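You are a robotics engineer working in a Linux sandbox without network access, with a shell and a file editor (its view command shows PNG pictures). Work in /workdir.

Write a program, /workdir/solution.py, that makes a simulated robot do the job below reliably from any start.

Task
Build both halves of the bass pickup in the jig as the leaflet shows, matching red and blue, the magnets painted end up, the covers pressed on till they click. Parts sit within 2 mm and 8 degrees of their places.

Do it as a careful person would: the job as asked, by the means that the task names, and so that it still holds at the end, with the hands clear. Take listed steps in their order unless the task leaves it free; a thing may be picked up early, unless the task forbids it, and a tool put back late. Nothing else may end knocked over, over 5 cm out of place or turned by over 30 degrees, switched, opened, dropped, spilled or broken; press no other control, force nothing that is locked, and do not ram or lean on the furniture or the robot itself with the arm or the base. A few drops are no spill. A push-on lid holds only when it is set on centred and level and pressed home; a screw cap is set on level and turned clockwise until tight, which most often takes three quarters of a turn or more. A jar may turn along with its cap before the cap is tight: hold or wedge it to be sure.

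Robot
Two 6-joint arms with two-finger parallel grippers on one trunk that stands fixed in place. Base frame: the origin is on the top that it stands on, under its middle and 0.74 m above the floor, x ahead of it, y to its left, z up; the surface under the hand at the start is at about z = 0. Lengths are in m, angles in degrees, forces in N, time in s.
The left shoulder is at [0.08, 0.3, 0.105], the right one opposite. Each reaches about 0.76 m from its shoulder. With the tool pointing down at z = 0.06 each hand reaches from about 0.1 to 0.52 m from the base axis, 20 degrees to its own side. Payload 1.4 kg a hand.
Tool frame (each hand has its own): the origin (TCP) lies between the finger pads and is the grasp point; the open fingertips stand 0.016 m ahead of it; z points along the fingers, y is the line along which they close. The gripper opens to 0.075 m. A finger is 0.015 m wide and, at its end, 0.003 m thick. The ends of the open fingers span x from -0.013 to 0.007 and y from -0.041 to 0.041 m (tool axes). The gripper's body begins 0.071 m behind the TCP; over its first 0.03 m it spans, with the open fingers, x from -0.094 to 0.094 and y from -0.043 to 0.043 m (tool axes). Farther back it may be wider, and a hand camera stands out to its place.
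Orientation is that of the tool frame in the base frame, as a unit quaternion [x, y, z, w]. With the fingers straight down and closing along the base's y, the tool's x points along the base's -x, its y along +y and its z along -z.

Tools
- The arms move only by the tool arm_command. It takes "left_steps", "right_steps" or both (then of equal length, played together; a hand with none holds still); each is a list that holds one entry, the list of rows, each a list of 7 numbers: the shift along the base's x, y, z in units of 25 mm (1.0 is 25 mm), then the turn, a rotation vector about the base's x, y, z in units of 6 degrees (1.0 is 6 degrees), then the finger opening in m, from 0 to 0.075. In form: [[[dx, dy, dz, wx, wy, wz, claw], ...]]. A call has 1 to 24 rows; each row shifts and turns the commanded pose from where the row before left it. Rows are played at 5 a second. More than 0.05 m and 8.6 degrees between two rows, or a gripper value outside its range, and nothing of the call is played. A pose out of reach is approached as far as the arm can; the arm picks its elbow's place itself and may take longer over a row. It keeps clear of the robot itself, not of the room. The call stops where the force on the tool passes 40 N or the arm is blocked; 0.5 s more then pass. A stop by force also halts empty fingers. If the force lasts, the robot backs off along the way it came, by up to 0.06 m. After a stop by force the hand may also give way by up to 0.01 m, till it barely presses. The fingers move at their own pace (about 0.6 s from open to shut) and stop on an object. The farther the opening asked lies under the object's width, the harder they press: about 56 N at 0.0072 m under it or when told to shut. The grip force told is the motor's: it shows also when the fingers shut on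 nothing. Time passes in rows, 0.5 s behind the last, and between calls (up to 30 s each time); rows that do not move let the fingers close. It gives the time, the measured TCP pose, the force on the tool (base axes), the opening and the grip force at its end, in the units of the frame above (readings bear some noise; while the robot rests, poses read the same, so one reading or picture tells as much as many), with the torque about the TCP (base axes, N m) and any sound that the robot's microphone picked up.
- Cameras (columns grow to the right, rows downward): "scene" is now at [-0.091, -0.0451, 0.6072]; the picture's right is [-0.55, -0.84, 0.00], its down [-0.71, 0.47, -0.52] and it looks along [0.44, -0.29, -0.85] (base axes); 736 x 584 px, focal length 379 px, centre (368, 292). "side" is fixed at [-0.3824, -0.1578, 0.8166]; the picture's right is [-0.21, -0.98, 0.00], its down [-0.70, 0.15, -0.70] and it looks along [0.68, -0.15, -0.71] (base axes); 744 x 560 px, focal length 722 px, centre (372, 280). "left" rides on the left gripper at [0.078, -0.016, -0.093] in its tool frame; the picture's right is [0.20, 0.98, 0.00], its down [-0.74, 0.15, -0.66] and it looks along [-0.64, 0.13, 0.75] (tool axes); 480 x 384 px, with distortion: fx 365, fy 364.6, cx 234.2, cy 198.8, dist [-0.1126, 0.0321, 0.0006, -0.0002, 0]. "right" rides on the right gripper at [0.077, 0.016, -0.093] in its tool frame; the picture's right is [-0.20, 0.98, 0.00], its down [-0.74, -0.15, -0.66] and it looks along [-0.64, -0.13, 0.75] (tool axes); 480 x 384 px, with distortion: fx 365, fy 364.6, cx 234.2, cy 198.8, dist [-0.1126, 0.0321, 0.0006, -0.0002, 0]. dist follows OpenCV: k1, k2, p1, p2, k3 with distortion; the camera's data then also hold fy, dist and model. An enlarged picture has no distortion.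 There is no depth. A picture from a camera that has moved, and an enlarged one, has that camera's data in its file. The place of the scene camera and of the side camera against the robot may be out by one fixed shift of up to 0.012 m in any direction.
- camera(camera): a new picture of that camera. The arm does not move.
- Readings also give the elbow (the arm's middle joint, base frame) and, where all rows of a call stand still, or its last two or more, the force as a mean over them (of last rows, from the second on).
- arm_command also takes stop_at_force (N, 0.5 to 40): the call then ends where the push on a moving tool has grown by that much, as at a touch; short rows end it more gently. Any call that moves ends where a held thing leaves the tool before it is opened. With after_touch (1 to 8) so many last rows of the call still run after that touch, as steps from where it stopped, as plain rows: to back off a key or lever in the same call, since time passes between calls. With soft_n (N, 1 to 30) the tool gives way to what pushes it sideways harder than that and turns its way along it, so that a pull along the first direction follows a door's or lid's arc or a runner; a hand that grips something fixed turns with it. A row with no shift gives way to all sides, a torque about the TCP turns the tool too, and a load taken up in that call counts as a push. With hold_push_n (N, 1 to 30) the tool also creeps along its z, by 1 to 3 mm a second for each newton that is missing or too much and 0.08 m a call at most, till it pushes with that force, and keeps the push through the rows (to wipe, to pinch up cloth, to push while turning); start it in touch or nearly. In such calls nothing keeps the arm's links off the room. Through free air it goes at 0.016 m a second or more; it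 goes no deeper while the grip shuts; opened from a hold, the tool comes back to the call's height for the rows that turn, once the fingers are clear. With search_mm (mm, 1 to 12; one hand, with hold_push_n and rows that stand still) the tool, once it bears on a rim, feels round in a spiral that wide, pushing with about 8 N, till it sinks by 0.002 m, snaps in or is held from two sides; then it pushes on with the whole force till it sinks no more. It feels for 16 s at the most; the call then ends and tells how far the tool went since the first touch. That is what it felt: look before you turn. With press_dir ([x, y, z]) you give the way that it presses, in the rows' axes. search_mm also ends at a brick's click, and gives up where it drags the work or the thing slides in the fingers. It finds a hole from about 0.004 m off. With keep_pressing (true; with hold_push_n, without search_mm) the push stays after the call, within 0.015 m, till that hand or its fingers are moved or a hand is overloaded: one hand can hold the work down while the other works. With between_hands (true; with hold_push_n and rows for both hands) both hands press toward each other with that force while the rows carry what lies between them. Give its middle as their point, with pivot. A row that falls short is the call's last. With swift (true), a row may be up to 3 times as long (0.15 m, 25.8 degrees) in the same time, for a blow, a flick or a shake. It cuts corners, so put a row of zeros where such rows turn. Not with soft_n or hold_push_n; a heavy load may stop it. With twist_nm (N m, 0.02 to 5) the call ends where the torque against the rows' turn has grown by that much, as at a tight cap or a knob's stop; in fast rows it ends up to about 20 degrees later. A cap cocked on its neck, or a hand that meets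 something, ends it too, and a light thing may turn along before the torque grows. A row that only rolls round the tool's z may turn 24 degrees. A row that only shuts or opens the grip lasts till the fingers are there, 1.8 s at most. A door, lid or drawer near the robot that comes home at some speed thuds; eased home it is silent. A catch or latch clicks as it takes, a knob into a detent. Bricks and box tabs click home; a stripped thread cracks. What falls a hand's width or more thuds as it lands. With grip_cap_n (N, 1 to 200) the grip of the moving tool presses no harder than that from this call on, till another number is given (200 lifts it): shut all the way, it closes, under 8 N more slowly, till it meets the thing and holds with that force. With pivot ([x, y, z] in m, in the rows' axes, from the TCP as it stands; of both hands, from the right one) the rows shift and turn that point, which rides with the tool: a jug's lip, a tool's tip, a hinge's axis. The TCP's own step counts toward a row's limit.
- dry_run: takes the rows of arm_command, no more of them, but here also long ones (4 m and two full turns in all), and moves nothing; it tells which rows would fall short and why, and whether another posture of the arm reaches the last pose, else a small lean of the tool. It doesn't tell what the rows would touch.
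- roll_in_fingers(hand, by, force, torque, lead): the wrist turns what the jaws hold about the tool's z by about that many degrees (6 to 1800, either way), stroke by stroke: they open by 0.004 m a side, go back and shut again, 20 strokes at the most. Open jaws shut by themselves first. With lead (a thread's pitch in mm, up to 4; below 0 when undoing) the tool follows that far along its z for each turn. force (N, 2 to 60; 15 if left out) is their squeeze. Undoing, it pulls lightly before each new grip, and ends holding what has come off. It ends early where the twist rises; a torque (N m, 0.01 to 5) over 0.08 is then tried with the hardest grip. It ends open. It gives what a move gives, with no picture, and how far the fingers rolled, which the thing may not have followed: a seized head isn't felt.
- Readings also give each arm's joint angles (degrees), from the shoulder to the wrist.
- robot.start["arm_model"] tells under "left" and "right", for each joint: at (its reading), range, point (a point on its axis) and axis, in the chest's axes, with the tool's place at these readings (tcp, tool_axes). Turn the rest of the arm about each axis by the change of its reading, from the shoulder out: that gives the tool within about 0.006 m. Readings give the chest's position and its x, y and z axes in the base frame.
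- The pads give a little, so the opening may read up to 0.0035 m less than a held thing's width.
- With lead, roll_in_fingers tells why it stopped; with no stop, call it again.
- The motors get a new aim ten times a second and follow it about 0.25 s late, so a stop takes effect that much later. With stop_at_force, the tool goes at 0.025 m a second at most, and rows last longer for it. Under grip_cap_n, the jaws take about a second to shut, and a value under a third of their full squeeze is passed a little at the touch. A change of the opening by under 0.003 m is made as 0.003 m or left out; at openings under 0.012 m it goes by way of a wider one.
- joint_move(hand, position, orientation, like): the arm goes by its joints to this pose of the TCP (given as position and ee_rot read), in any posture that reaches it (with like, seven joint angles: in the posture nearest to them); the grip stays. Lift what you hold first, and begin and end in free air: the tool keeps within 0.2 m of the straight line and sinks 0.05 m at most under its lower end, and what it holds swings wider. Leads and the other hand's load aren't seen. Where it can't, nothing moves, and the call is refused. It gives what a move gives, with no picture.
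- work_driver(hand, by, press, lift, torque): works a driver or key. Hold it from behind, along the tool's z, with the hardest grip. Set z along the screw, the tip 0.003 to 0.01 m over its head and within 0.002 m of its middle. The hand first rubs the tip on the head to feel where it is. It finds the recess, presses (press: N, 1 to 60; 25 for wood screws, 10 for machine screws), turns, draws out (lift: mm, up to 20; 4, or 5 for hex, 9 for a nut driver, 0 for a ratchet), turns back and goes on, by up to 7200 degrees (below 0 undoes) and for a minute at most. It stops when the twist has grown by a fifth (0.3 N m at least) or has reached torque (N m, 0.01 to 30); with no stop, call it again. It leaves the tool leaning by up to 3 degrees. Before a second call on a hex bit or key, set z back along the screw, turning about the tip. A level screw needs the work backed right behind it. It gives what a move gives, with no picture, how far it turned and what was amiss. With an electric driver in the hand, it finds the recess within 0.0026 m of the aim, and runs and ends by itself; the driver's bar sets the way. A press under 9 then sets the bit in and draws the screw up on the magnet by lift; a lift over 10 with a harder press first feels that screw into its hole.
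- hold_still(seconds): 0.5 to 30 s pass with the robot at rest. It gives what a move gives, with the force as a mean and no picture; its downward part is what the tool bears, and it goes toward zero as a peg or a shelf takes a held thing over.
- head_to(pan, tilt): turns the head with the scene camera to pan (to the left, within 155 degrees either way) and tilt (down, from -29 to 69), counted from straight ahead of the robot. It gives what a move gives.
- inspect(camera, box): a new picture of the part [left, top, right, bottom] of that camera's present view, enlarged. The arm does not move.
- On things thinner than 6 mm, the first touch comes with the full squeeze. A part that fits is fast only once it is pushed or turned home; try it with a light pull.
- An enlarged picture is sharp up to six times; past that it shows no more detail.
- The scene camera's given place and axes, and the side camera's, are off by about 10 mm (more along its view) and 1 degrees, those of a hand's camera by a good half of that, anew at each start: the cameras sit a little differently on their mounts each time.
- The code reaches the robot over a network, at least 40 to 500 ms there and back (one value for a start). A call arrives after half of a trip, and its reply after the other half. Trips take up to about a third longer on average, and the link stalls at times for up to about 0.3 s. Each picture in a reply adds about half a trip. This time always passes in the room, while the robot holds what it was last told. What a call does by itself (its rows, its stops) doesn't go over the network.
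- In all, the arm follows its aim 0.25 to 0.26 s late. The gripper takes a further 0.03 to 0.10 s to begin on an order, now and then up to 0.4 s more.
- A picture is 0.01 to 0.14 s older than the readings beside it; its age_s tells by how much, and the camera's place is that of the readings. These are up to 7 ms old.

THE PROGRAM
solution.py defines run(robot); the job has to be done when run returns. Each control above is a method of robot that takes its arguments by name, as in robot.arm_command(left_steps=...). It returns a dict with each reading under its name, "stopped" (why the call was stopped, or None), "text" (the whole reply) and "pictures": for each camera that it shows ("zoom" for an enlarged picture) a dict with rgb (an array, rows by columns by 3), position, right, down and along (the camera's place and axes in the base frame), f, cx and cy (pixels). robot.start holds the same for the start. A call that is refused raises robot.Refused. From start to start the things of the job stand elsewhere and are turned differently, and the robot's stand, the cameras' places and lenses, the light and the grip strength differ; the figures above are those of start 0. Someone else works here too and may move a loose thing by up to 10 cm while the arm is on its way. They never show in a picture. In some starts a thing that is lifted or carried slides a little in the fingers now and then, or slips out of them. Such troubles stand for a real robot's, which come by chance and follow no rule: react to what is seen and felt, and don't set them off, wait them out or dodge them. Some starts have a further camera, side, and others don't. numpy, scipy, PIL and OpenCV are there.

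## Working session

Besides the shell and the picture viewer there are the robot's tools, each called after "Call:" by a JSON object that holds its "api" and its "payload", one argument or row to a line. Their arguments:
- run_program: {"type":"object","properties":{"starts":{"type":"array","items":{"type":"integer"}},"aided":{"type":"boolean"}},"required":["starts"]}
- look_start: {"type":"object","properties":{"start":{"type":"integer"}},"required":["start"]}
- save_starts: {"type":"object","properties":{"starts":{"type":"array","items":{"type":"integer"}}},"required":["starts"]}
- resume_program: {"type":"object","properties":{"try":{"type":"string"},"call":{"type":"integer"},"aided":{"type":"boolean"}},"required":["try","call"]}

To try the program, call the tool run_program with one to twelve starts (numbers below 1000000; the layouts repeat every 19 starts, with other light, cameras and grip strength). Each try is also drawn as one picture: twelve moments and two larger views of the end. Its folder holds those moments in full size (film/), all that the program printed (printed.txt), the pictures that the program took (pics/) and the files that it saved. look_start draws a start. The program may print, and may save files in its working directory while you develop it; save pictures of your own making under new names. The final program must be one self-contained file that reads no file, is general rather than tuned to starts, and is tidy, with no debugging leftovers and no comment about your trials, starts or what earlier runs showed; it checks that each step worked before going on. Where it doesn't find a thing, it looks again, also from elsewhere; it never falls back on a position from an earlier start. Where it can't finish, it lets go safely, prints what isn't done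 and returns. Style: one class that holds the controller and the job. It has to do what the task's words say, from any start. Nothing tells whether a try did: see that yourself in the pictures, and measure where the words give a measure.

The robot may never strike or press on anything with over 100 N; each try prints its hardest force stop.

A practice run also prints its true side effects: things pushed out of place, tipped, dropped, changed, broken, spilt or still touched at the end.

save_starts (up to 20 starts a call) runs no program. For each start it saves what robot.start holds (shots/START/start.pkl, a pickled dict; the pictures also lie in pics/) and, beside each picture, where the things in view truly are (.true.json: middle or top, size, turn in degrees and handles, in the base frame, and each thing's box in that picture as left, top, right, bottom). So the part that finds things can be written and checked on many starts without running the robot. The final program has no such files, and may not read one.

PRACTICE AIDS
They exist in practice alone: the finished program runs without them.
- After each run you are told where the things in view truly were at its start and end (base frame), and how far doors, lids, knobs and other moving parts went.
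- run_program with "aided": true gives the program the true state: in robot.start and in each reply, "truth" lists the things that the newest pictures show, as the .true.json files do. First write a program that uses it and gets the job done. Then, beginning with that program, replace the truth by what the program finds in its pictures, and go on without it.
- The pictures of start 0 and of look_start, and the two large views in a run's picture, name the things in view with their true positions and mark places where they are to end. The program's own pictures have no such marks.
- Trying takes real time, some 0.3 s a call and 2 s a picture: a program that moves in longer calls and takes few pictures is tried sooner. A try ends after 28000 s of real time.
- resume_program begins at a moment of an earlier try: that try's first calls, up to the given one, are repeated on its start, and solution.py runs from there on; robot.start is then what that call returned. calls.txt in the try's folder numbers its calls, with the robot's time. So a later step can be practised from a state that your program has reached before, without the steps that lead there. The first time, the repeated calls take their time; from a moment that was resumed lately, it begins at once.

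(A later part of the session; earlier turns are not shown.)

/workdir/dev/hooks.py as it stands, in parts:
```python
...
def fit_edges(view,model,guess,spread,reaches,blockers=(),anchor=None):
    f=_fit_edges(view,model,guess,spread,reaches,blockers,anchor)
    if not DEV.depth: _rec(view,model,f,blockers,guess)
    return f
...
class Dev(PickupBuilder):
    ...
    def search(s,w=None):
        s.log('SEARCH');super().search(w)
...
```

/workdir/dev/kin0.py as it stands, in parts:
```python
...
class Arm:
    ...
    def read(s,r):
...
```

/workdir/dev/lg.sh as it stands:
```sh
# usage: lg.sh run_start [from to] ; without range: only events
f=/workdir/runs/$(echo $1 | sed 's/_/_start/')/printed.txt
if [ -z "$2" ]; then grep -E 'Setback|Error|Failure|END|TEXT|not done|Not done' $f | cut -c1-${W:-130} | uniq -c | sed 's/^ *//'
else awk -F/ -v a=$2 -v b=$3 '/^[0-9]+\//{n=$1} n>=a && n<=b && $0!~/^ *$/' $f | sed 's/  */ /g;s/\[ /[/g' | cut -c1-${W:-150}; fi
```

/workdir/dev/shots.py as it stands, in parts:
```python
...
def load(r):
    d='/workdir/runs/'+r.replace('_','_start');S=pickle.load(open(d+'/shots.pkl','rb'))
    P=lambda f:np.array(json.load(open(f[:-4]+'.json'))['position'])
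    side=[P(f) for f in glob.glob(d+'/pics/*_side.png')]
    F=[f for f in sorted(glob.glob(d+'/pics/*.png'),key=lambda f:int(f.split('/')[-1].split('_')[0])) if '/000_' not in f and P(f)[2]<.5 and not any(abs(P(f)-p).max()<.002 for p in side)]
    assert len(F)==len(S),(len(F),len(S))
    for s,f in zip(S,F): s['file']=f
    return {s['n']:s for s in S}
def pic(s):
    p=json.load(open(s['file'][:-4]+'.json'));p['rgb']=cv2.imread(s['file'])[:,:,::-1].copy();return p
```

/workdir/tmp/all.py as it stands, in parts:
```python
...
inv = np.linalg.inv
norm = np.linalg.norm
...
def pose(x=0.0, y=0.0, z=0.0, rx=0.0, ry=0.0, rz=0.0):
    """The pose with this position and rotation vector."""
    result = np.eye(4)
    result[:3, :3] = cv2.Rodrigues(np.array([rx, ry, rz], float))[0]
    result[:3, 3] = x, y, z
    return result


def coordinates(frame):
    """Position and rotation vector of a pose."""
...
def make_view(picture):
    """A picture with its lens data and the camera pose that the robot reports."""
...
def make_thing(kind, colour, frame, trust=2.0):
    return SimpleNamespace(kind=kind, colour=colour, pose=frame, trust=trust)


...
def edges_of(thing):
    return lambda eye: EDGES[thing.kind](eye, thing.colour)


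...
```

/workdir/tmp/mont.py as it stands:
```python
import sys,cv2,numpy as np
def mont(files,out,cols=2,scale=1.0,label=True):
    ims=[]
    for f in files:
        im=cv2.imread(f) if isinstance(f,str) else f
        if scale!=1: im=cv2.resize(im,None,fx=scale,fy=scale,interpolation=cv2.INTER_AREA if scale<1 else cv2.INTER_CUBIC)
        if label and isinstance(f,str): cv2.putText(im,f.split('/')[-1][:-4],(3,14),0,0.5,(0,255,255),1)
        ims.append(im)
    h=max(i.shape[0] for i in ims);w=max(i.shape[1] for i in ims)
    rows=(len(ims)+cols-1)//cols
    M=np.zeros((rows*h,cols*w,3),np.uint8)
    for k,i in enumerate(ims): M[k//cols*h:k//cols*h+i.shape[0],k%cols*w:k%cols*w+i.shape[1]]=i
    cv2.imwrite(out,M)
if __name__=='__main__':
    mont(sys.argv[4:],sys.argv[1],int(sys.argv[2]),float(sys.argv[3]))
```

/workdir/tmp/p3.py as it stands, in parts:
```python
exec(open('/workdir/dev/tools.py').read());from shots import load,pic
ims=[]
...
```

```bash
cd /workdir && W=200 sh dev/lg.sh 022_801 36 125
```

```text
41/66 off [-0.6 -1.9 -7.1] rise
45/69 hold 0.75 [0.4 -0.2 1.6 0.3 2.1 0.7] gap 29.3
45/69 m 0.75 0.81 [-1.2 1.8 30.3 1.1 -2.2 -0.8] F [1.7 0.7 -0.4] true [324, -133, 49, 49] 135.0 0
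47/72 m 0.79 0.88 [-1.4 -0.3 7.8 0.4 -0.4 -0.4] F [2. 0. -0.1] true [324, -131, 26, 27] 135.0 2
50/75 m 0.79 0.88 [-0.6 -1.7 7.7 0.2 -0.5 -0.3] F [0.5 1.2 -0.2] true [324, -129, 26, 27] 135.0 2
56/82 m 0.79 0.88 [1. 0.6 3.3 -0.6 -1.3 -0. ] F [1.1 -0.7 4.3] true [321, -129, 22, 23] 135.0 2
59/84 hold 0.78 [2.4 -0. -0.1 0.3 -0.1 -0.1] gap 29.3
59/84 m 0.78 0.87 [4. 2.1 10.7 0.1 -1.3 0.1] F [0.7 0.5 -1.1] true [320, -130, 29, 30] 135.0 1
62/88 m 0.79 0.87 [-3. -1.5 7.1 -0.3 -0.1 0.1] F [0.6 -0.3 -0.4] true [326, -131, 25, 26] 136.0 2
68/95 m 0.80 0.89 [-0.1 -1.5 8.1 -0.3 -0.9 0.2] F [0.5 0.7 -1.6] true [324, -129, 26, 27] 136.0 2
74/104 off [-1. -0.6 7.3] straight
75/104 m 0.77 0.89 [0.1 -0.2 4.1 -0.3 -0.3 -0. ] F [1.4 0.4 4.1] true [322, -130, 22, 23] 136.0 2
78/105 hold 0.76 [2.2 -0. 0.1 -0. -0.2 -0.1] gap 29.3
78/105 m 0.76 0.87 [1.9 -1.2 12.9 -0.6 -0. 0.1] F [0.4 -0.4 -1.1] true [324, -129, 31, 32] 136.0 3
81/109 m 0.77 0.87 [-0.5 0.1 7.1 0.1 -0.1 0.1] F [1.7 0.5 0. ] true [324, -132, 25, 26] 136.0 2
87/116 m 0.78 0.89 [1.1 -3. 7.8 -0.6 -0.5 0.1] F [0.4 0.5 0.2] true [325, -128, 26, 27] 136.0 2
94/126 off [-2.5 0.3 7. ] straight
95/126 m 0.76 0.86 [1.4 0.8 3.7 0.3 -1.2 -0.1] F [1.4 0.8 5.6] true [322, -131, 22, 23] 135.0 2
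98/128 hold 0.78 [0.5 0. -0.2 -0.2 -0.8 -0.1] gap 29.3
98/128 m 0.78 0.88 [2.8 3. 12.7 0.5 -0.6 -0. ] F [1.1 -0.3 0.1] true [320, -132, 31, 32] 136.0 2
101/132 m 0.79 0.89 [1.1 -1.3 7.4 -0.2 0.3 0.3] F [0.3 0.3 -0.5] true [324, -130, 25, 27] 136.0 3
103/134 m 0.81 0.89 [-2.9 -0.7 7.5 0.1 0.7 0.2] F [1. 0.4 -0.2] true [325, -131, 25, 26] 136.0 3
106/139 off [0.3 -1.7 7.3] straight
107/139 m 0.82 0.78 [-1.4 0.3 3.7 -0.7 0.5 0.2] F [1.1 -1.7 3.3] true [323, -131, 21, 23] 136.0 3
110/140 hold 0.76 [2.3 -0. -0.1 0.1 -0.1 0. ] gap 29.3
110/140 m 0.76 0.87 [2.4 2.2 11.2 -0.3 0.4 0.2] F [0.6 0. -0.9] true [321, -131, 29, 30] 136.0 3
112/142 m 0.77 0.87 [-0.9 0.7 6. -0. -0.1 -0.1] F [-0.7 -0.9 0.3] true [324, -133, 24, 25] 135.0 2
118/149 m 0.77 0.86 [-0.4 -0.8 6.4 -0.3 -0.3 -0.1] F [-1.4 -0.5 -0.1] true [325, -131, 24, 26] 135.0 2
122/154 m 0.76 0.81 [-2.2 0.3 0.2 0.2 -2. -0.4] F [0.8 -0.7 3.9] true [323, -131, 18, 19] 135.0 2
125/158 CHECK 0.79 0.83 0.89 [-0.5 0. 0.6 -0.2 -0.3 -0.1] [-0.4 -0.2 0. 0. 0. 0.2] true [324, -131, 18, 18] 135.0 0
125/158 INSTALL plate blue
125/158 SKEW [0. 0. 0. -0. -0. 20.]
```

```bash
cd /workdir && cat > dev/tries.py <<'E'
import sys,glob,re,collections
C=collections.defaultdict(collections.Counter);J=[]
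for f in sorted(sum((glob.glob('/workdir/runs/%s*/printed.txt'%a) for a in sys.argv[1:]),[])):
    kind=None;n=0;L=open(f).read().split('\n')
    for i,l in enumerate(L):
        if 'INSTALL' in l: kind=l.split()[2];n=0
        if re.match(r'\d+/\d+\s+hold',l) and re.match(r'\d+/\d+\s+m ',L[i+1]):
            n+=1
            if n==1: first=l.split('/')[0]
        if 'CHECK' in l and n:
            C[kind][n]+=1
            if n>1 and kind!='magnet' or n>2: J.append('%s:%s %s x%d'%(f.split('/')[-2].replace('start',''),first,kind,n))
            n=0
for k in C: print(k,sorted(C[k].items()))
print('; '.join(J))
E
python3 dev/tries.py 018 019 02; cat dev/shots.py dev/tools.py dev/view.py
```

```text
import glob,pickle,json,cv2,os,numpy as np
def load(r):
    d='/workdir/runs/'+r.replace('_','_start');S=pickle.load(open(d+'/shots.pkl','rb'))
    P=lambda f:np.array(json.load(open(f[:-4]+'.json'))['position'])
    side=[P(f) for f in glob.glob(d+'/pics/*_side.png')]
    F=[f for f in sorted(glob.glob(d+'/pics/*.png'),key=lambda f:int(f.split('/')[-1].split('_')[0])) if '/000_' not in f and P(f)[2]<.5 and not any(abs(P(f)-p).max()<.002 for p in side)]
    assert len(F)==len(S),(len(F),len(S))
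    for s,f in zip(S,F): s['file']=f
    return {s['n']:s for s in S}
def pic(s):
    p=json.load(open(s['file'][:-4]+'.json'));p['rgb']=cv2.imread(s['file'])[:,:,::-1].copy();return p
import sys,glob,pickle,json,os
sys.path[:0]=['/workdir/tmp','/workdir/dev']
from mont import mont
_s=''.join(open(_f).read() for _f in sorted(glob.glob('/workdir/src/[a-y]_*.py')));open('/workdir/tmp/all.py','w').write(_s);exec(compile(_s,'/workdir/tmp/all.py','exec'))
np.set_printoptions(precision=2,suppress=True,linewidth=200)
U=np.array([1,1,1,1/DEG,1/DEG,1/DEG])
def drawv(view,items,s=1,blockers=(),crop=None):
    im=cv2.resize(np.clip(view.rgb[:,:,::-1],0,255).astype(np.uint8),None,fx=s,fy=s,interpolation=cv2.INTER_CUBIC)
    cols=[(0,255,0),(255,255,0),(255,0,255),(0,255,255)];al=[]
    for k,(T,model) in enumerate(items):
        P=apply(T,model(inv(T)[:3,3])[:,:3]);P=P[~hidden(P,blockers)]
        for u in project(view,P):
            cv2.circle(im,tuple(int(x) for x in ((u+.5)*s-.5)*16),12,cols[k%4],-1,cv2.LINE_AA,4);al.append(u*s)
    if crop:
        c=np.clip(np.mean(al,0)-np.array(crop)/2,0,np.array(im.shape[1::-1])-crop).astype(int);im=im[c[1]:c[1]+crop[1],c[0]:c[0]+crop[0]].copy()
    return im
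def shape_fit(groups,model,d,keys,reps=3,spread=(50,50,50,.3,.3,.3)):
    """groups: list of dict(items=[(view,arg)],T,anchor); model(eye,d,arg)"""
    from scipy.optimize._numdiff import approx_derivative
    d=dict(d);nk=len(keys)
    for rep in range(reps):
        obs=[]
        for gi,g in enumerate(groups):
            eye=inv(g['T'])[:3,3]
            for v,arg in g['items']:
                e,vis=model(eye,d,arg);e=moved(e,g['T']);px,ac,ok=find_edges(v,e,max(2,(reps-rep)*2))
                obs.append((gi,v,arg,eye,px,ac,ok&vis&in_picture(v,project(v,e[:,:3]))))
        def res(x):
            dd=dict(d,**dict(zip(keys,x)));r=[];Ts=[g['T']@pose(*x[nk+6*i:][:6]/[1,1,1,100,100,100]) for i,g in enumerate(groups)]
            for gi,v,arg,eye,px,ac,ok in obs: r.append(((project(v,apply(Ts[gi],model(eye,dd,arg)[0][:,:3]))-px)*ac).sum(1)[ok])
            return np.concatenate(r+[coordinates(inv(g['anchor'])@T)/spread*.3 for g,T in zip(groups,Ts)])
        sp=np.zeros((sum(o[-1].sum() for o in obs)+6*len(groups),nk+6*len(groups)));sp[:,:nk]=1;k=0
        for o in obs: sp[k:k+o[-1].sum(),nk+6*o[0]:][:,:6]=1;k+=o[-1].sum()
        for i in range(len(groups)): sp[k+6*i:k+6*i+6,nk+6*i:][:,:6]=1
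        jac=lambda x:approx_derivative(res,x,method='2-point',abs_step=1e-4,sparsity=sp).toarray()
        r=least_squares(res,np.r_[[d[k] for k in keys],np.zeros(6*len(groups))],jac=jac,loss='cauchy',f_scale=.5*(reps-rep),max_nfev=15)
        d.update(zip(keys,r.x))
        for i,g in enumerate(groups): g['T']=g['T']@pose(*r.x[nk+6*i:][:6]/[1,1,1,100,100,100])
    print({k:round(float(v),2) for k,v in d.items()},'med',np.median(np.abs(r.fun)).round(3),'inl',(np.abs(r.fun)<.7).mean().round(2))
    return d
def show(s,scale=1.0,crop=None,fits=None):
    v=make_view(s['pic']);v.rgb=s['pic']['rgb']
    im=cv2.resize(v.rgb[:,:,::-1],None,fx=scale,fy=scale,interpolation=cv2.INTER_CUBIC);al=[]
    for k,f in enumerate((s['fits'] if fits is None else fits).values()):
        for u in f['px']:
            cv2.circle(im,tuple(int(x) for x in ((u+.5)*scale-.5)*16),12,[(0,255,0),(255,255,0),(255,0,255),(0,255,255)][k%4],-1,cv2.LINE_AA,4)
            if k==0: al.append(u*scale)
    if crop:
        c=np.clip((np.mean(al,0) if al else np.array(im.shape[1::-1])/2)-np.array(crop)/2,0,np.array(im.shape[1::-1])-crop).astype(int);im=im[c[1]:c[1]+crop[1],c[0]:c[0]+crop[0]].copy()
    cv2.putText(im,'%.0f %s'%(s['t'],s['tag']),(3,14),0,.5,(0,255,255),1)
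    return im
import sys,pickle,glob,cv2,numpy as np
sys.path.insert(0,'/workdir/tmp');from mont import mont
# usage: view.py scale cols run:n1,n2 ...
import os
if os.path.exists('/workdir/tmp/a.png'): os.remove('/workdir/tmp/a.png')
sys.path.insert(0,'/workdir/dev');from shots import load
sc=float(sys.argv[1]);ims=[]
for a in sys.argv[3:]:
    r,ns=a.split(':');S=load(r)
    for n in ns.split(','):
        raw=n.endswith('r');n=int(n.rstrip('r'));im=cv2.imread(S[n]['file']);im=cv2.resize(im,None,fx=sc,fy=sc,interpolation=cv2.INTER_AREA if sc<1 else cv2.INTER_CUBIC);s=S.get(n,dict(fits=[],tag=''))
        for k,f in enumerate([] if raw else s['fits']):
            for u in f['px']: cv2.circle(im,tuple(int(x) for x in np.clip(((u+.5)*sc-.5)*16,-1e6,1e6)),12,[(0,255,0),(255,255,0),(255,0,255),(0,255,255)][k%4],-1,cv2.LINE_AA,4)
        cv2.putText(im,'%s:%d %s %s'%(r,n,s['tag'].split(' ')[-1],' '.join('%.2f'%f['share'] for f in s['fits'][:4])),(3,12),0,.4,(0,255,255),1);ims.append(im)
mont(ims,'/workdir/tmp/a.png',int(sys.argv[2]))Traceback (most recent call last):
  File "/workdir/dev/tries.py", line 6, in <module>
    if 'INSTALL' in l: kind=l.split()[2];n=0
                            ~~~~~~~~~^^^
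IndexError: list index out of range
```

```bash
cd /workdir && cat src/b_edges.py
```

```text
# ---------------------------------------------------------------- fitting edge models to pictures
# An edge model has a row for each sample: point, tangent (the inside lies to its left as the
# camera sees it), the colour direction in which the inside differs (zeros for any) and the
# farthest that it may be sought without being mistaken for a neighbouring edge.

ANY = np.zeros(3)
DARK = np.array([-0.58, -0.58, -0.58])
REDDER = np.array([0.75, -0.6, -0.15])
BLUER = np.array([-0.65, -0.1, 0.75])


def make_view(picture):
    """A picture with its lens data and the camera pose that the robot reports."""
    axes = np.array([picture["right"], picture["down"], picture["along"]]).T
    rgb = np.asarray(picture["rgb"], np.float32)
    return SimpleNamespace(
        rgb=cv2.GaussianBlur(rgb, (0, 0), 0.8),
        size=np.array(rgb.shape[1::-1]),
        focal=np.array([picture["f"], picture.get("fy", picture["f"])]),
        centre=np.array([picture["cx"], picture["cy"]]) - 0.5,
        dist=np.array(picture.get("dist", np.zeros(5)), float),
        pose=pose(*np.array(picture["position"]) * 1000, *Rotation.from_matrix(axes).as_rotvec()))


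def project(view, points):
    """Pixels of points in the camera frame."""
    depth = np.maximum(points[..., 2], 1.0)
    x, y = np.clip(points[..., 0] / depth, -9, 9), np.clip(points[..., 1] / depth, -9, 9)
    if view.dist.any():
        k1, k2, p1, p2, k3 = view.dist
        r = np.minimum(x * x + y * y, 2.0)
        gain = 1 + r * (k1 + r * (k2 + r * k3))
        x, y = x * gain + 2 * p1 * x * y + p2 * (r + 2 * x * x), y * gain + 2 * p2 * x * y + p1 * (r + 2 * y * y)
    return np.stack([x, y], axis=-1) * view.focal + view.centre


def rays(view, pixels):
    """Directions (camera frame, depth 1) of pixels."""
    flat = (np.reshape(pixels, (-1, 1, 2)) - view.centre) / view.focal
    flat = cv2.undistortPoints(flat, np.eye(3), view.dist)[:, 0]
    return np.c_[flat, np.ones(len(flat))]


def on_plane(view, pixels, height):
    """Where the pixels' rays meet the level plane at that height."""
    along = rays(view, pixels) @ view.pose[:3, :3].T
    return view.pose[:3, 3] + along * (height - view.pose[2, 3]) / np.minimum(along[:, 2:], -1e-3)


def in_picture(view, pixels, border=4):
    return ((pixels > border) & (pixels < view.size - 1 - border)).all(axis=-1)


def sample(image, pixels):
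    pixels = np.asarray(pixels, np.float32)
    return cv2.remap(image, pixels[..., 0], pixels[..., 1], cv2.INTER_LINEAR, borderMode=cv2.BORDER_REPLICATE)


def line_edge(start, end, count, colour=ANY, reach=np.inf):
    start, end = np.array(start, float), np.array(end, float)
    points = np.linspace(start, end, count + 2)[1:-1]
    return np.c_[points, np.tile(np.r_[(end - start) / norm(end - start), colour, reach], (count, 1))]


def circle_edge(x, radius, z, colour, count=24, reach=np.inf):
    angle = (np.arange(count) + 0.5) * 2 * np.pi / count
    c, s = np.cos(angle), np.sin(angle)
    return np.c_[x + radius * c, radius * s, np.full(count, z), -s, c, np.tile([0, *colour, reach], (count, 1))]


def rectangle_edge(a, b, z, colour, corner=0.0, spacing=2.0, reach=np.inf):
    """The straight sides of a rectangle with half sizes a, b and rounded corners."""
    c, d = a - corner, b - corner
    sides = (((-c, -b), (c, -b), c), ((a, -d), (a, d), d), ((c, b), (-c, b), c), ((-a, d), (-a, -d), d))
    return np.vstack([line_edge((*p, z), (*q, z), int(2 * half / spacing), colour, reach) for p, q, half in sides])


def moved(edges, frame):
    return np.c_[apply(frame, edges[:, :3]), edges[:, 3:6] @ frame[:3, :3].T, edges[:, 6:]]


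def facing(edges, eye):
    """Cosine between the line of sight and the upright wall under each sample of a level edge."""
    sight = eye - edges[:, :3]
    return (sight[:, 0] * edges[:, 4] - sight[:, 1] * edges[:, 3]) / norm(sight, axis=1)


def silhouette(top_edges, foot, eye):
    """The outline of an upright prism: its foot where the wall faces the eye, else its top."""
    result = top_edges.copy()
    result[facing(top_edges, eye) > 0, 2] = foot
    return result


def find_edges(view, edges, reach):
    """Seeks each sample (camera frame) across its edge: pixel found, normal, and the contrast there."""
    pixels = project(view, edges[:, :3])
    along = project(view, edges[:, :3] + 0.1 * edges[:, 3:6]) - pixels
    along /= norm(along, axis=1, keepdims=True) + 1e-12
    across = np.c_[-along[:, 1], along[:, 0]]
    steps = np.arange(-reach - 2, reach + 3)
    line = pixels[:, None] + across[:, None] * steps[:, None]
    profile = sum(sample(view.rgb, line + shift * along[:, None]) for shift in (-1.5, 0, 1.5)) / 3
    change = (profile[:, :-2] - profile[:, 2:]) / 2
    colour = edges[:, None, 6:9]
    score = np.where(colour.any(axis=2), (change * colour).sum(axis=2), norm(change, axis=2))
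    middle = score[:, 1:-1]
    peaks = middle * ((middle >= score[:, :-2]) & (middle > score[:, 2:])) * np.exp(-0.5 * (steps[2:-2] / reach) ** 2)
    rows, best = np.arange(len(edges)), peaks.argmax(axis=1)
    before, at, after = (score[rows, best + i] for i in range(3))
    offset = steps[2:-2][best] + np.clip(0.5 * (before - after) / np.minimum(before - 2 * at + after, -1e-6), -1, 1)
    return pixels + across * offset[:, None], across, peaks[rows, best]


def fit_edges(view, model, guess, spread, reaches, blockers=(), anchor=None):
    """Fits a thing's pose to a view.

    model(eye) gives the edges, spread how far each of the thing's six coordinates (mm, degrees)
    may lie from the anchor (the guess, unless given), reaches the search distance of each round,
    blockers the bodies that hide edges. The result has the pose, the share of the samples that
    are in sight, the share of those that are matched, and its merit against other fits.
    """
    frame, anchor = guess, guess if anchor is None else anchor
    prior = np.diag((np.array(spread) * np.repeat([1, DEG], 3)) ** -2.0)
    into_camera, eye = inv(view.pose), view.pose[:3, 3]
    for reach in reaches:
        every = model(apply(inv(frame), eye))
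        seen = apply(into_camera @ frame, every[:, :3])
        scale = view.focal[0] / max(np.median(seen[:, 2]), 50)
        pixel_reach = int(np.clip(reach * scale, 2, 40))
        edges = every[in_picture(view, project(view, seen)) & (every[:, 9] * scale >= pixel_reach)
                      & ~hidden(apply(frame, every[:, :3]), blockers, eye)]
        if len(edges) < 8:
            return SimpleNamespace(pose=guess, in_sight=0.0, share=0.0, merit=0.0)
        pixels, across, contrast = find_edges(view, moved(edges, into_camera @ frame), pixel_reach)
        found, noise = contrast > 1.2, np.hypot(0.6, 0.1 * scale)

        def misses(points):
            return ((project(view, apply(into_camera @ frame, points)) - pixels) * across).sum(axis=-1)

        miss = misses(edges[:, :3])
        slope = (misses(edges[:, :3] + 1e-5 * np.eye(3)[:, None]) - miss).T / 1e-5
        slope = np.c_[slope, np.cross(edges[:, :3], slope)]
        for step in range(4):
            width = max(0.7 * pixel_reach * 0.7 ** step, noise)
            weight = found * np.tanh(contrast / 3) / (width * (1 + (miss / width) ** 2)) ** 2 * min(1, 60 / len(edges))
            pull = slope.T @ (weight * miss) + prior @ coordinates(inv(anchor) @ frame)
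            frame = frame @ pose(*-np.linalg.solve(slope.T @ (slope * weight[:, None]) + prior, pull))
            miss = misses(edges[:, :3])
    share = np.mean(np.tanh(contrast / 3) * found * (np.abs(miss) < 1.6 * noise))
    return SimpleNamespace(pose=frame, in_sight=len(edges) / len(every), share=share, merit=share ** 2 * len(edges))


def fit_around(view, model, guess, spread, reaches, blockers=()):
    """The best of several fits that begin a first reach apart."""
    steps = (0, -reaches[0], reaches[0])
    return max((fit_edges(view, model, guess @ pose(x, y), spread, reaches, blockers, guess)
                for x in steps for y in steps), key=lambda fit: fit.merit)
```

```bash
cd /workdir && sed -i "s/if 'INSTALL' in l: kind=l.split()\[2\];n=0/if re.search('INSTALL \\\\\\\\w',l): kind=l.split()[2];n=0/" dev/tries.py && grep INSTALL dev/tries.py && python3 dev/tries.py 018 019 02; ls dev
```

```text
        if re.search('INSTALL \\w',l): kind=l.split()[2];n=0
plate [(1, 47), (3, 2), (5, 2), (6, 1)]
coil [(1, 40), (2, 4), (3, 3), (4, 1), (6, 1)]
magnet [(1, 128), (4, 1), (5, 1), (6, 4)]
cover [(1, 26), (2, 5), (6, 2)]
018_115:73 plate x3; 018_115:651 cover x2; 018_127:77 plate x6; 018_127:598 cover x2; 018_129:512 cover x6; 018_129:704 cover x6; 018_931:149 coil x3; 018_931:704 magnet x6; 018_936:101 plate x5; 018_936:1028 cover x2; 019_133:407 magnet x6; 019_135:103 coil x6; 019_135:293 magnet x6; 019_135:438 magnet x5; 019_140:102 coil x2; 019_140:496 cover x2; 019_143:166 coil x3; 019_143:343 magnet x4; 019_144:378 magnet x6; 019_147:39 plate x3; 019_147:349 coil x2; 019_148:156 coil x4; 022_145:590 cover x2; 022_800:103 coil x2; 022_801:45 plate x5; 022_801:228 coil x2; 022_804:167 coil x3
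ed.py
ev.sh
hooks.py
kin0.py
lg.sh
mk.sh
probe.py
probe2.py
probe_an.py
probe_fit.py
replay.py
shots.py
test_fallen.py
test_fallen2.py
test_mount.py
test_plan.py
test_spot.py
tools.py
tries.py
view.py
vis0.py
zstat.py
```

```bash
cd /workdir && cat > dev/tries2.py <<'E'
import sys,glob,re,collections
for f in sorted(sum((glob.glob('/workdir/runs/%s*/printed.txt'%a) for a in sys.argv[1:]),[])):
    kind=None;n=0;L=[re.sub(r'\s+',' ',l).replace('[ ','[') for l in open(f).read().split('\n') if not re.match(r'\d+/\d+\s+off',l)]
    for i,l in enumerate(L):
        if re.search(r'INSTALL \w',l): kind=l.split()[2];n=0
        if re.match(r'\d+/\d+\s+hold',l) and re.match(r'\d+/\d+\s+m ',L[i+1]):
            if re.match(r'\d+/\d+\s+m ',L[i-1]) and kind!='magnet':
                print(f.split('/')[-2].replace('start',''),kind,L[i-1].split(' F ')[0].split('/')[0],' '.join(L[i-1].split(' F ')[0].split()[2:]),'|',' '.join(l.split()[2:6]))
E
python3 dev/tries2.py 019 02
```

```text
019_135 coil 119 0.95 0.88 [0.5 -0. 3.5 -0.6 0.1 0.4] | 0.96 [-0.1 -0. 0.1
019_135 coil 127 0.95 0.89 [0.1 -0.3 3.4 -0.8 -0.2 -0.2] | 0.95 [0.2 -0. -0.2
019_135 coil 138 0.96 0.88 [1.2 0.1 3.4 -0.4 -0.2 0.2] | 0.95 [0.1 -0. -0.2
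019_135 coil 150 0.95 0.85 [-1. 0.7 3.5 -0.5 0.6 0.1] | 0.91 [0.1 -0. -0.1
019_135 coil 162 0.94 0.88 [0.1 0.2 3.6 -0.3 -0. 0. ] | 0.95 [0.2 -0. -0.2
019_140 coil 119 0.88 0.81 [0.1 -2. 3.8 -0.2 -0.1 0.1] | 0.93 [0. -0. 0.
019_140 cover 508 0.93 0.78 [-0.6 2.4 8.7 1.4 -0.2 0. ] | 0.93 [0. 0. -0.
019_143 coil 180 0.96 0.85 [-0.1 0.4 3.6 0.8 -0.2 0.1] | 0.95 [0.1 0. -0.2
019_143 coil 199 0.97 0.85 [0.7 2.1 3.5 1.1 -0.4 0.4] | 0.97 [0.3 0. -0.4
019_147 plate 54 0.82 0.90 [-1.3 2.2 3.8 -0.2 0.9 -0.2] | 0.80 [-0.1 -0. 0.2
019_147 plate 69 0.80 0.99 [2.5 -0.2 3.1 -1.1 1.1 -0.1] | 0.83 [0.2 0.1 -0.2
019_147 coil 365 0.93 0.88 [-0.5 -0.6 3.4 0.3 0.1 -0.2] | 0.99 [0.2 0. -0.3
019_148 coil 170 1.00 0.97 [1.7 -0.4 4.3 -0.1 0.2 0.3] | 0.97 [-0.1 0. 0.1
019_148 coil 188 0.95 0.94 [1.2 2.3 4.3 0.9 -0.7 -0.2] | 0.97 [0.2 -0. -0.1
019_148 coil 199 0.97 0.94 [1.2 0.3 3.7 -0.2 -0.5 0. ] | 0.97 [0. 0. 0.
022_145 cover 606 0.89 0.97 [0.4 0.4 7.9 1. 0.3 -0.3] | 0.83 [-0.1 0. 0.1
022_800 coil 117 0.96 0.89 [-1.2 0. 3.6 0.3 0. -0.1] | 0.94 [0.2 0. -0.3
022_801 plate 56 0.79 0.88 [1. 0.6 3.3 -0.6 -1.3 -0. ] | 0.78 [2.4 -0. -0.1
022_801 plate 75 0.77 0.89 [0.1 -0.2 4.1 -0.3 -0.3 -0. ] | 0.76 [2.2 -0. 0.1
022_801 plate 95 0.76 0.86 [1.4 0.8 3.7 0.3 -1.2 -0.1] | 0.78 [0.5 0. -0.2
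022_801 plate 107 0.82 0.78 [-1.4 0.3 3.7 -0.7 0.5 0.2] | 0.76 [2.3 -0. -0.1
022_801 coil 243 0.99 0.87 [-0.9 -1.4 4.3 -0.4 0.9 -0.1] | 0.98 [0.2 0. -0.3
022_804 coil 178 0.95 0.76 [-0.7 -0.2 3.3 -0.4 0.7 0.3] | 0.94 [0.2 0. -0.3
022_804 coil 197 0.91 0.82 [0.1 -1.4 3.6 -0.6 0. -0.1] | 0.94 [0.3 -0. -0.2
```

```bash
cd /workdir && cat > tmp/t1.py <<'E'
exec(open('/workdir/dev/tools.py').read())
from shots import load,pic
S=load('022_801')
for n,s in S.items():
    if 44<=n<=122 and s['load'] and s['fits']:
        f=s['fits'][0];v=make_view(pic(s));v.pose=s['cam']
        if norm(f['pose'][:3,3]-s['tool'][:3,3])>30: continue
        th=make_thing('plate',None,f['guess']);out=[]
        for dx in (-2.2,0,2.2):
            g=fit_edges(v,edges_of(th),f['pose']@pose(dx),[1,1,1,1.5,1.5,1],(0.6,.3),s['fingers']);out.append('%.1f:%.2f/%.0f'%(coordinates(inv(f['pose'])@g.pose)[0],g.share,g.merit))
        print(n,s['tag'].split()[-1],(inv(s['tool'])@f['pose'])[:3,3],out)
E
python3 tmp/t1.py; python3 dev/view.py 0.8 2 022_801:56,58
```

```text
45 measure_hold [ 1.45 -0.15 19.84] ['-2.1:0.73/96', '0.0:0.76/102', '2.2:0.68/82']
47 measure [-0.47 -0.08 19.41] ['-2.3:0.68/81', '-0.1:0.79/112', '2.1:0.76/104']
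50 measure [-0.53 -0.11 19.54] ['-2.3:0.68/84', '-0.0:0.79/112', '2.2:0.77/106']
56 measure [-0.61 -0.13 19.64] ['-2.3:0.72/93', '0.0:0.79/112', '2.3:0.77/106']
59 measure_hold [ 1.77 -0.15 19.52] ['-2.3:0.78/109', '0.0:0.78/109', '2.1:0.72/94']
62 measure [-0.35 -0.09 19.32] ['-2.4:0.67/80', '-0.2:0.81/116', '2.1:0.77/106']
68 measure [-0.49 -0.1  19.47] ['-2.3:0.70/86', '-0.0:0.79/111', '2.3:0.75/101']
75 measure [-0.45 -0.13 19.44] ['-2.3:0.72/93', '0.0:0.77/107', '2.2:0.75/102']
78 measure_hold [ 1.7  -0.18 19.56] ['-2.2:0.74/98', '0.0:0.76/105', '2.2:0.70/89']
81 measure [ 1.76 -0.14 19.5 ] ['-2.3:0.77/106', '0.0:0.77/106', '2.1:0.70/89']
87 measure [ 1.69 -0.15 19.57] ['-2.3:0.80/114', '-0.0:0.78/108', '2.1:0.74/97']
95 measure [ 1.26 -0.18 19.59] ['-1.9:0.77/107', '-0.0:0.75/101', '2.2:0.74/97']
98 measure_hold [ 1.8  -0.14 19.41] ['-2.3:0.74/98', '-0.0:0.78/109', '1.9:0.79/113']
101 measure [ 1.76 -0.14 19.46] ['-2.4:0.79/111', '-0.0:0.79/110', '2.1:0.71/90']
103 measure [-0.32 -0.08 19.26] ['-2.6:0.69/85', '-0.3:0.80/116', '2.1:0.78/110']
107 measure [-0.56 -0.15 19.59] ['-2.4:0.71/91', '-0.1:0.82/119', '2.2:0.77/107']
110 measure_hold [ 1.78 -0.15 19.45] ['-2.3:0.77/105', '0.0:0.76/104', '2.2:0.70/89']
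112 measure [ 1.85 -0.11 19.34] ['-2.4:0.81/117', '0.0:0.76/105', '2.1:0.70/87']
118 measure [ 1.85 -0.1  19.34] ['-2.5:0.81/117', '-0.0:0.77/107', '2.2:0.77/106']
122 measure [-0.85 -0.03 19.14] ['-2.4:0.62/70', '-0.2:0.77/105', '2.4:0.68/82']
```

View /workdir/tmp/a.png

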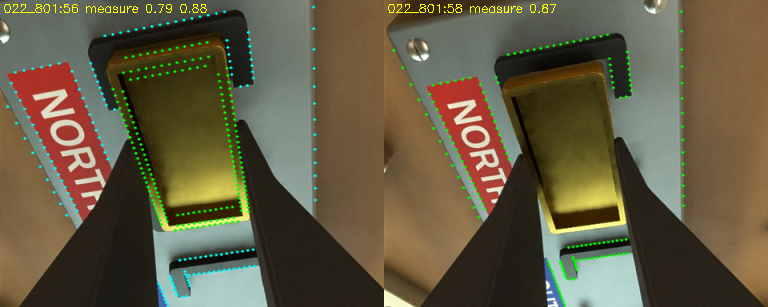

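Call:
{"api": "run_program", "payload": {
  "starts": [158,160,168,169,170,177,179,187,188,189],
  "aided": true
}}

```text
start 158: the simulator could not run this start; take another

start 160: the simulator could not run this start; take another

start 168: the program ran to its end; ended at 1148 s after 639 calls; force stops 0; side effects: none; picture: runs/023_start168/film.png
truly, at the start (base frame, m): base plate middle [0.316, 0.138, 0.004], turned -165.0 degrees; red coil middle [0.25, -0.301, 0.007], turned -31.0 degrees; red magnet middle [0.173, 0.021, 0.009], turned -121.0 degrees; red magnet middle [0.154, -0.042, 0.015], turned -49.0 degrees; red magnet middle [0.258, -0.05, 0.009], turned 27.0 degrees; red magnet middle [0.364, -0.08, 0.009], turned 93.0 degrees; base plate middle [0.735, -0.313, 0.004], turned -12.0 degrees; blue coil middle [0.517, -0.258, 0.007], turned 54.0 degrees; blue magnet middle [0.568, -0.213, 0.009], turned -178.0 degrees; blue magnet middle [0.489, -0.406, 0.015], turned -37.0 degrees; blue magnet middle [0.662, -0.219, 0.009], turned 58.0 degrees; pickup cover middle [0.426, -0.034, 0.006], turned 5.0 degrees; pickup cover middle [0.338, -0.367, 0.006], turned -97.0 degrees; magnet holder middle [0.476, -0.396, 0.006], turned -37.0 degrees; magnet holder middle [0.165, -0.055, 0.006], turned -49.0 degrees; pickup leaflet middle [0.601, 0.018, 0.133], turned -46.0 degrees
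truly, at the end (base frame, m): base plate middle [0.323, -0.131, 0.022], turned 135.0 degrees; red coil middle [0.323, -0.132, 0.028], turned -45.0 degrees; red magnet middle [0.335, -0.144, 0.03], turned -167.0 degrees; red magnet middle [0.327, -0.136, 0.03], turned -90.0 degrees; red magnet middle [0.319, -0.128, 0.03], turned 158.0 degrees; red magnet middle [0.311, -0.119, 0.03], turned 48.0 degrees; base plate middle [0.391, -0.199, 0.022], turned -45.0 degrees; blue coil middle [0.391, -0.199, 0.028], turned -45.0 degrees; blue magnet middle [0.379, -0.187, 0.03], turned 173.0 degrees; blue magnet middle [0.387, -0.195, 0.03], turned 152.0 degrees; blue magnet middle [0.395, -0.203, 0.03], turned 91.0 degrees; blue magnet middle [0.403, -0.211, 0.03], turned -5.0 degrees; pickup cover middle [0.323, -0.131, 0.032], turned -45.0 degrees; pickup cover middle [0.391, -0.199, 0.032], turned 135.0 degrees; magnet holder middle [0.475, -0.396, 0.006], turned -37.0 degrees; magnet holder middle [0.165, -0.054, 0.006], turned -49.0 degrees

start 169: the program ran to its end; ended at 746 s after 508 calls; force stops 0; side effects: none; picture: runs/023_start169/film.png
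truly, at the start (base frame, m): base plate middle [0.543, 0.326, 0.004], turned 32.0 degrees; red coil middle [0.379, 0.39, 0.007], turned -39.0 degrees; red magnet middle [0.564, 0.417, 0.009], turned -55.0 degrees; red magnet middle [0.568, 0.271, 0.009], turned -75.0 degrees; red magnet middle [0.505, 0.124, 0.009], turned 54.0 degrees; red magnet middle [0.419, 0.13, 0.009], turned 101.0 degrees; base plate middle [0.164, -0.089, 0.004], turned -94.0 degrees; blue coil middle [0.082, 0.08, 0.007], turned 166.0 degrees; blue magnet middle [0.221, 0.055, 0.009], turned -37.0 degrees; blue magnet middle [0.164, 0.19, 0.015], turned -129.0 degrees; blue magnet middle [0.142, 0.164, 0.015], turned -129.0 degrees; blue magnet middle [0.04, -0.102, 0.009], turned 64.0 degrees; pickup cover middle [0.497, 0.182, 0.006], turned -147.0 degrees; pickup cover middle [0.37, 0.012, 0.006], turned -110.0 degrees; magnet holder middle [0.45, 0.32, 0.006], turned -135.0 degrees; pickup leaflet middle [0.509, -0.094, 0.133], turned -129.0 degrees
truly, at the end (base frame, m): base plate middle [0.363, 0.171, 0.022], turned 45.0 degrees; red coil middle [0.363, 0.172, 0.028], turned 45.0 degrees; red magnet middle [0.351, 0.159, 0.03], turned -15.0 degrees; red magnet middle [0.359, 0.168, 0.03], turned -30.0 degrees; red magnet middle [0.367, 0.176, 0.03], turned 102.0 degrees; red magnet middle [0.375, 0.184, 0.03], turned 150.0 degrees; base plate middle [0.296, 0.104, 0.022], turned 45.0 degrees; blue coil middle [0.296, 0.104, 0.028], turned -135.0 degrees; blue magnet middle [0.308, 0.117, 0.03], turned -1.0 degrees; blue magnet middle [0.3, 0.109, 0.03], turned 87.0 degrees; blue magnet middle [0.292, 0.1, 0.03], turned 95.0 degrees; blue magnet middle [0.284, 0.092, 0.03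], turned -70.0 degrees; pickup cover middle [0.363, 0.171, 0.032], turned -135.0 degrees; pickup cover middle [0.296, 0.104, 0.032], turned 44.0 degrees; magnet holder middle [0.153, 0.177, 0.006], turned -129.0 degrees; magnet holder middle [0.45, 0.32, 0.006], turned -135.0 degrees

start 170: the program ran to its end; ended at 1314 s after 898 calls; force stops 0; side effects: none; picture: runs/023_start170/film.png
truly, at the start (base frame, m): base plate middle [0.194, -0.205, 0.004], turned 112.0 degrees; red coil middle [0.346, -0.264, 0.007], turned 152.0 degrees; red magnet middle [0.103, 0.007, 0.009], turned -139.0 degrees; red magnet middle [0.194, 0.013, 0.015], turned -33.0 degrees; red magnet middle [0.222, -0.006, 0.015], turned -33.0 degrees; red magnet middle [0.272, -0.072, 0.009], turned -106.0 degrees; base plate middle [0.523, -0.166, 0.004], turned 31.0 degrees; blue coil middle [0.616, -0.261, 0.007], turned -57.0 degrees; blue magnet middle [0.446, -0.226, 0.009], turned -162.0 degrees; blue magnet middle [0.446, -0.404, 0.015], turned -23.0 degrees; blue magnet middle [0.72, -0.285, 0.009], turned -98.0 degrees; blue magnet middle [0.601, -0.306, 0.009], turned -24.0 degrees; pickup cover middle [0.455, -0.104, 0.006], turned 113.0 degrees; pickup cover middle [0.357, -0.013, 0.006], turned -16.0 degrees; magnet holder middle [0.462, -0.411, 0.006], turned -23.0 degrees; magnet holder middle [0.208, 0.004, 0.006], turned -33.0 degrees
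truly, at the end (base frame, m): base plate middle [0.324, -0.131, 0.022], turned -45.0 degrees; red coil middle [0.324, -0.131, 0.028], turned 136.0 degrees; red magnet middle [0.336, -0.142, 0.03], turned -179.0 degrees; red magnet middle [0.328, -0.135, 0.03], turned -89.0 degrees; red magnet middle [0.319, -0.126, 0.03], turned -89.0 degrees; red magnet middle [0.311, -0.119, 0.03], turned -150.0 degrees; base plate middle [0.392, -0.199, 0.022], turned -45.0 degrees; blue coil middle [0.392, -0.198, 0.028], turned -45.0 degrees; blue magnet middle [0.447, -0.224, 0.009], turned -161.0 degrees; blue magnet middle [0.38, -0.186, 0.03], turned 61.0 degrees; blue magnet middle [0.396, -0.202, 0.03], turned -152.0 degrees; blue magnet middle [0.387, -0.194, 0.03], turned -60.0 degrees; pickup cover middle [0.455, -0.104, 0.006], turned 113.0 degrees; pickup cover middle [0.357, -0.013, 0.006], turned -16.0 degrees; magnet holder middle [0.463, -0.408, 0.006], turned -24.0 degrees

start 177: the simulator could not run this start; take another

start 179: the program ran to its end; ended at 945 s after 653 calls; force stops 0; side effects: none; picture: runs/023_start179/film.png
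truly, at the start (base frame, m): base plate middle [0.419, 0.053, 0.004], turned 101.0 degrees; red coil middle [0.519, 0.161, 0.007], turned -3.0 degrees; red magnet middle [0.444, 0.469, 0.009], turned -109.0 degrees; red magnet middle [0.336, 0.464, 0.009], turned -169.0 degrees; red magnet middle [0.474, 0.197, 0.009], turned 47.0 degrees; red magnet middle [0.286, 0.286, 0.009], turned 147.0 degrees; base plate middle [0.211, 0.019, 0.004], turned -136.0 degrees; blue coil middle [-0.043, 0.102, 0.007], turned -42.0 degrees; blue magnet middle [0.244, 0.138, 0.009], turned 14.0 degrees; blue magnet middle [0.155, 0.232, 0.015], turned -120.0 degrees; blue magnet middle [0.052, 0.163, 0.009], turned -101.0 degrees; blue magnet middle [0.125, -0.041, 0.009], turned 66.0 degrees; pickup cover middle [0.59, 0.232, 0.006], turned 158.0 degrees; pickup cover middle [0.319, 0.057, 0.006], turned -150.0 degrees; magnet holder middle [0.45, 0.391, 0.006], turned -135.0 degrees; magnet holder middle [0.146, 0.218, 0.006], turned -120.0 degrees
truly, at the end (base frame, m): base plate middle [0.363, 0.242, 0.022], turned -135.0 degrees; red coil middle [0.363, 0.243, 0.028], turned 45.0 degrees; red magnet middle [0.359, 0.238, 0.03], turned 60.0 degrees; red magnet middle [0.367, 0.247, 0.03], turned -90.0 degrees; red magnet middle [0.376, 0.255, 0.03], turned 8.0 degrees; base plate middle [0.295, 0.174, 0.022], turned 45.0 degrees; blue coil middle [0.295, 0.174, 0.028], turned 45.0 degrees; blue magnet middle [0.307, 0.186, 0.03], turned 59.0 degrees; blue magnet middle [0.298, 0.178, 0.03], turned -84.0 degrees; blue magnet middle [0.291, 0.17, 0.03], turned 120.0 degrees; blue magnet middle [0.282, 0.162, 0.03], turned -71.0 degrees; pickup cover middle [0.295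, 0.174, 0.032], turned -135.0 degrees; pickup cover middle [0.363, 0.242, 0.032], turned -135.0 degrees; magnet holder middle [0.147, 0.218, 0.006], turned -120.0 degrees; magnet holder middle [0.45, 0.391, 0.006], turned -135.0 degrees

start 187: the program ran to its end; ended at 395 s after 229 calls; force stops 0; side effects: none; picture: runs/023_start187/film.png
truly, at the start (base frame, m): base plate middle [0.316, 0.138, 0.004], turned -165.0 degrees; red coil middle [0.25, -0.301, 0.007], turned -31.0 degrees; red magnet middle [0.173, 0.021, 0.009], turned -121.0 degrees; red magnet middle [0.154, -0.042, 0.015], turned -49.0 degrees; red magnet middle [0.258, -0.05, 0.009], turned 27.0 degrees; red magnet middle [0.364, -0.08, 0.009], turned 93.0 degrees; base plate middle [0.735, -0.313, 0.004], turned -12.0 degrees; blue coil middle [0.517, -0.258, 0.007], turned 54.0 degrees; blue magnet middle [0.301, -0.215, 0.009], turned -149.0 degrees; blue magnet middle [0.568, -0.213, 0.009], turned -178.0 degrees; blue magnet middle [0.662, -0.219, 0.009], turned 58.0 degrees; pickup cover middle [0.426, -0.034, 0.006], turned 5.0 degrees; pickup cover middle [0.338, -0.367, 0.006], turned -97.0 degrees; magnet holder middle [0.476, -0.396, 0.006], turned -37.0 degrees; magnet holder middle [0.165, -0.055, 0.006], turned -49.0 degrees; pickup leaflet middle [0.601, 0.018, 0.133], turned -46.0 degrees
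truly, at the end (base frame, m): base plate middle [0.324, -0.131, 0.022], turned 135.0 degrees; red coil middle [0.25, -0.301, 0.007], turned -31.0 degrees; red magnet middle [0.173, 0.021, 0.009], turned -121.0 degrees; red magnet middle [0.154, -0.042, 0.015], turned -49.0 degrees; red magnet middle [0.258, -0.05, 0.009], turned 27.0 degrees; red magnet middle [0.364, -0.08, 0.009], turned 93.0 degrees; base plate middle [0.735, -0.313, 0.004], turned -12.0 degrees; blue coil middle [0.517, -0.258, 0.007], turned 54.0 degrees; blue magnet middle [0.301, -0.215, 0.009], turned -149.0 degrees; blue magnet middle [0.568, -0.213, 0.009], turned -178.0 degrees; blue magnet middle [0.489, -0.406, 0.015], turned -37.0 degrees; blue magnet middle [0.662, -0.219, 0.009], turned 58.0 degrees; pickup cover middle [0.337, -0.014, 0.006], turned 4.0 degrees; pickup cover middle [0.338, -0.367, 0.006], turned -97.0 degrees; magnet holder middle [0.476, -0.396, 0.006], turned -37.0 degrees; magnet holder middle [0.165, -0.055, 0.006], turned -49.0 degrees

start 188: the program ran to its end; ended at 860 s after 547 calls; force stops 0; side effects: none; picture: runs/023_start188/film.png
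truly, at the start (base frame, m): base plate middle [0.543, 0.326, 0.004], turned 32.0 degrees; red coil middle [0.379, 0.39, 0.007], turned -39.0 degrees; red magnet middle [0.564, 0.417, 0.009], turned -55.0 degrees; red magnet middle [0.568, 0.271, 0.009], turned -75.0 degrees; red magnet middle [0.505, 0.124, 0.009], turned 54.0 degrees; red magnet middle [0.419, 0.13, 0.009], turned 101.0 degrees; base plate middle [0.164, -0.089, 0.004], turned -94.0 degrees; blue coil middle [0.082, 0.08, 0.007], turned 166.0 degrees; blue magnet middle [0.221, 0.055, 0.009], turned -37.0 degrees; blue magnet middle [0.164, 0.19, 0.015], turned -129.0 degrees; blue magnet middle [0.142, 0.164, 0.015], turned -129.0 degrees; blue magnet middle [0.04, -0.102, 0.009], turned 64.0 degrees; pickup cover middle [0.497, 0.182, 0.006], turned -147.0 degrees; pickup cover middle [0.37, 0.012, 0.006], turned -110.0 degrees; magnet holder middle [0.45, 0.32, 0.006], turned -135.0 degrees; pickup leaflet middle [0.509, -0.094, 0.133], turned -129.0 degrees
truly, at the end (base frame, m): base plate middle [0.363, 0.171, 0.022], turned 45.0 degrees; red coil middle [0.363, 0.172, 0.028], turned 45.0 degrees; red magnet middle [0.351, 0.159, 0.03], turned -10.0 degrees; red magnet middle [0.36, 0.168, 0.03], turned -30.0 degrees; red magnet middle [0.367, 0.175, 0.03], turned -87.0 degrees; red magnet middle [0.376, 0.184, 0.03], turned 147.0 degrees; base plate middle [0.295, 0.103, 0.022], turned 45.0 degrees; blue coil middle [0.295, 0.103, 0.028], turned -135.0 degrees; blue magnet middle [0.307, 0.115, 0.03], turned 0.0 degrees; blue magnet middle [0.298, 0.107, 0.03], turned -89.0 degrees; blue magnet middle [0.29, 0.099, 0.03], turned 89.0 degrees; blue magnet middle [0.282, 0.091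, 0.03], turned -64.0 degrees; pickup cover middle [0.363, 0.171, 0.032], turned -135.0 degrees; pickup cover middle [0.295, 0.103, 0.032], turned 44.0 degrees; magnet holder middle [0.153, 0.177, 0.006], turned -129.0 degrees; magnet holder middle [0.45, 0.32, 0.006], turned -135.0 degrees

start 189: the program ran to its end; ended at 1060 s after 658 calls; force stops 0; side effects: none; picture: runs/023_start189/film.png
truly, at the start (base frame, m): base plate middle [0.194, -0.205, 0.004], turned 112.0 degrees; red coil middle [0.346, -0.264, 0.007], turned 152.0 degrees; red magnet middle [0.103, 0.007, 0.009], turned -139.0 degrees; red magnet middle [0.194, 0.013, 0.015], turned -33.0 degrees; red magnet middle [0.222, -0.006, 0.015], turned -33.0 degrees; red magnet middle [0.272, -0.072, 0.009], turned -106.0 degrees; base plate middle [0.523, -0.166, 0.004], turned 31.0 degrees; blue coil middle [0.616, -0.261, 0.007], turned -57.0 degrees; blue magnet middle [0.446, -0.226, 0.009], turned -162.0 degrees; blue magnet middle [0.446, -0.404, 0.015], turned -23.0 degrees; blue magnet middle [0.72, -0.285, 0.009], turned -98.0 degrees; blue magnet middle [0.601, -0.306, 0.009], turned -24.0 degrees; pickup cover middle [0.455, -0.104, 0.006], turned 113.0 degrees; pickup cover middle [0.357, -0.013, 0.006], turned -16.0 degrees; magnet holder middle [0.462, -0.411, 0.006], turned -23.0 degrees; magnet holder middle [0.208, 0.004, 0.006], turned -33.0 degrees
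truly, at the end (base frame, m): base plate middle [0.324, -0.131, 0.022], turned -45.0 degrees; red coil middle [0.324, -0.13, 0.028], turned 135.0 degrees; red magnet middle [0.336, -0.142, 0.03], turned 178.0 degrees; red magnet middle [0.328, -0.135, 0.03], turned -90.0 degrees; red magnet middle [0.32, -0.126, 0.03], turned -90.0 degrees; red magnet middle [0.312, -0.118, 0.03], turned -150.0 degrees; base plate middle [0.391, -0.2, 0.022], turned -45.0 degrees; blue coil middle [0.391, -0.2, 0.028], turned -45.0 degrees; blue magnet middle [0.447, -0.224, 0.009], turned -153.0 degrees; pickup cover middle [0.455, -0.104, 0.006], turned 113.0 degrees; pickup cover middle [0.357, -0.013, 0.006], turned -16.0 degrees; magnet holder middle [0.461, -0.41, 0.006], turned -23.0 degrees
```

```bash
cd /workdir && for s in 168 169 170 179 187 188 189; do echo "== $s"; W=110 sh dev/lg.sh 023_$s; done
```

```text
== 168
1 Setback: the plate is out of the hands' reach
1 169/317 TEXT stopped in row 6 (right hand): the held thing left the tool; the commanded pose is now the measur
1 Setback: the right arm stopped: stopped in row 6 (right hand): the held thing left the tool; the commanded pos
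1 586/1050 TEXT heard: snap
1 636/1138 TEXT heard: snap
1 639/1148 END built 14 real 1365 cpu 155
== 169
1 457/665 TEXT heard: snap
1 505/737 TEXT heard: snap
1 508/746 END built 14 real 963 cpu 75
== 170
1 Setback: the magnet is not where it was
1 325/457 TEXT stopped in row 7 (right hand): the held thing left the tool; the commanded pose is now the measur
1 Setback: the right arm stopped: stopped in row 7 (right hand): the held thing left the tool; the commanded pos
2 Setback: the fingers missed the magnet
4 Setback: the magnet is not where it was
4 Setback: the fingers missed the magnet
1 Not done, because there were too many setbacks. Still to go in: 1 magnet(s), 2 cover(s).
1 898/1314 END built 11 real 1770 cpu 367
== 179
1 578/825 TEXT heard: snap
1 650/935 TEXT heard: snap
1 653/944 END built 14 real 1167 cpu 90
== 187
1 Setback: the way is out of the arm's reach
1 Setback: the plate lies otherwise than it seemed
1 Setback: the plate is out of the hands' reach
1 Setback: the way is out of the arm's reach
1 Setback: the plate lies otherwise than it seemed
1 Setback: the plate is out of the hands' reach
1 Setback: the plate is not where it was
1 Setback: the plate is out of the hands' reach
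1 Setback: the plate is not where it was
1 Setback: the plate lies otherwise than it seemed
1 Not done, because there were too many setbacks. Still to go in: 1 plate(s), 2 coil(s), 8 magnet(s), 2 cover(s)
1 229/395 END built 1 real 624 cpu 194
== 188
1 492/767 TEXT heard: snap
1 544/850 TEXT heard: snap
1 547/860 END built 14 real 1098 cpu 76
== 189
1 Setback: the magnet is not where it was
10 Setback: the fingers missed the magnet
1 Not done, because there were too many setbacks. Still to go in: 3 magnet(s), 2 cover(s).
1 658/1060 END built 9 real 1364 cpu 311
```

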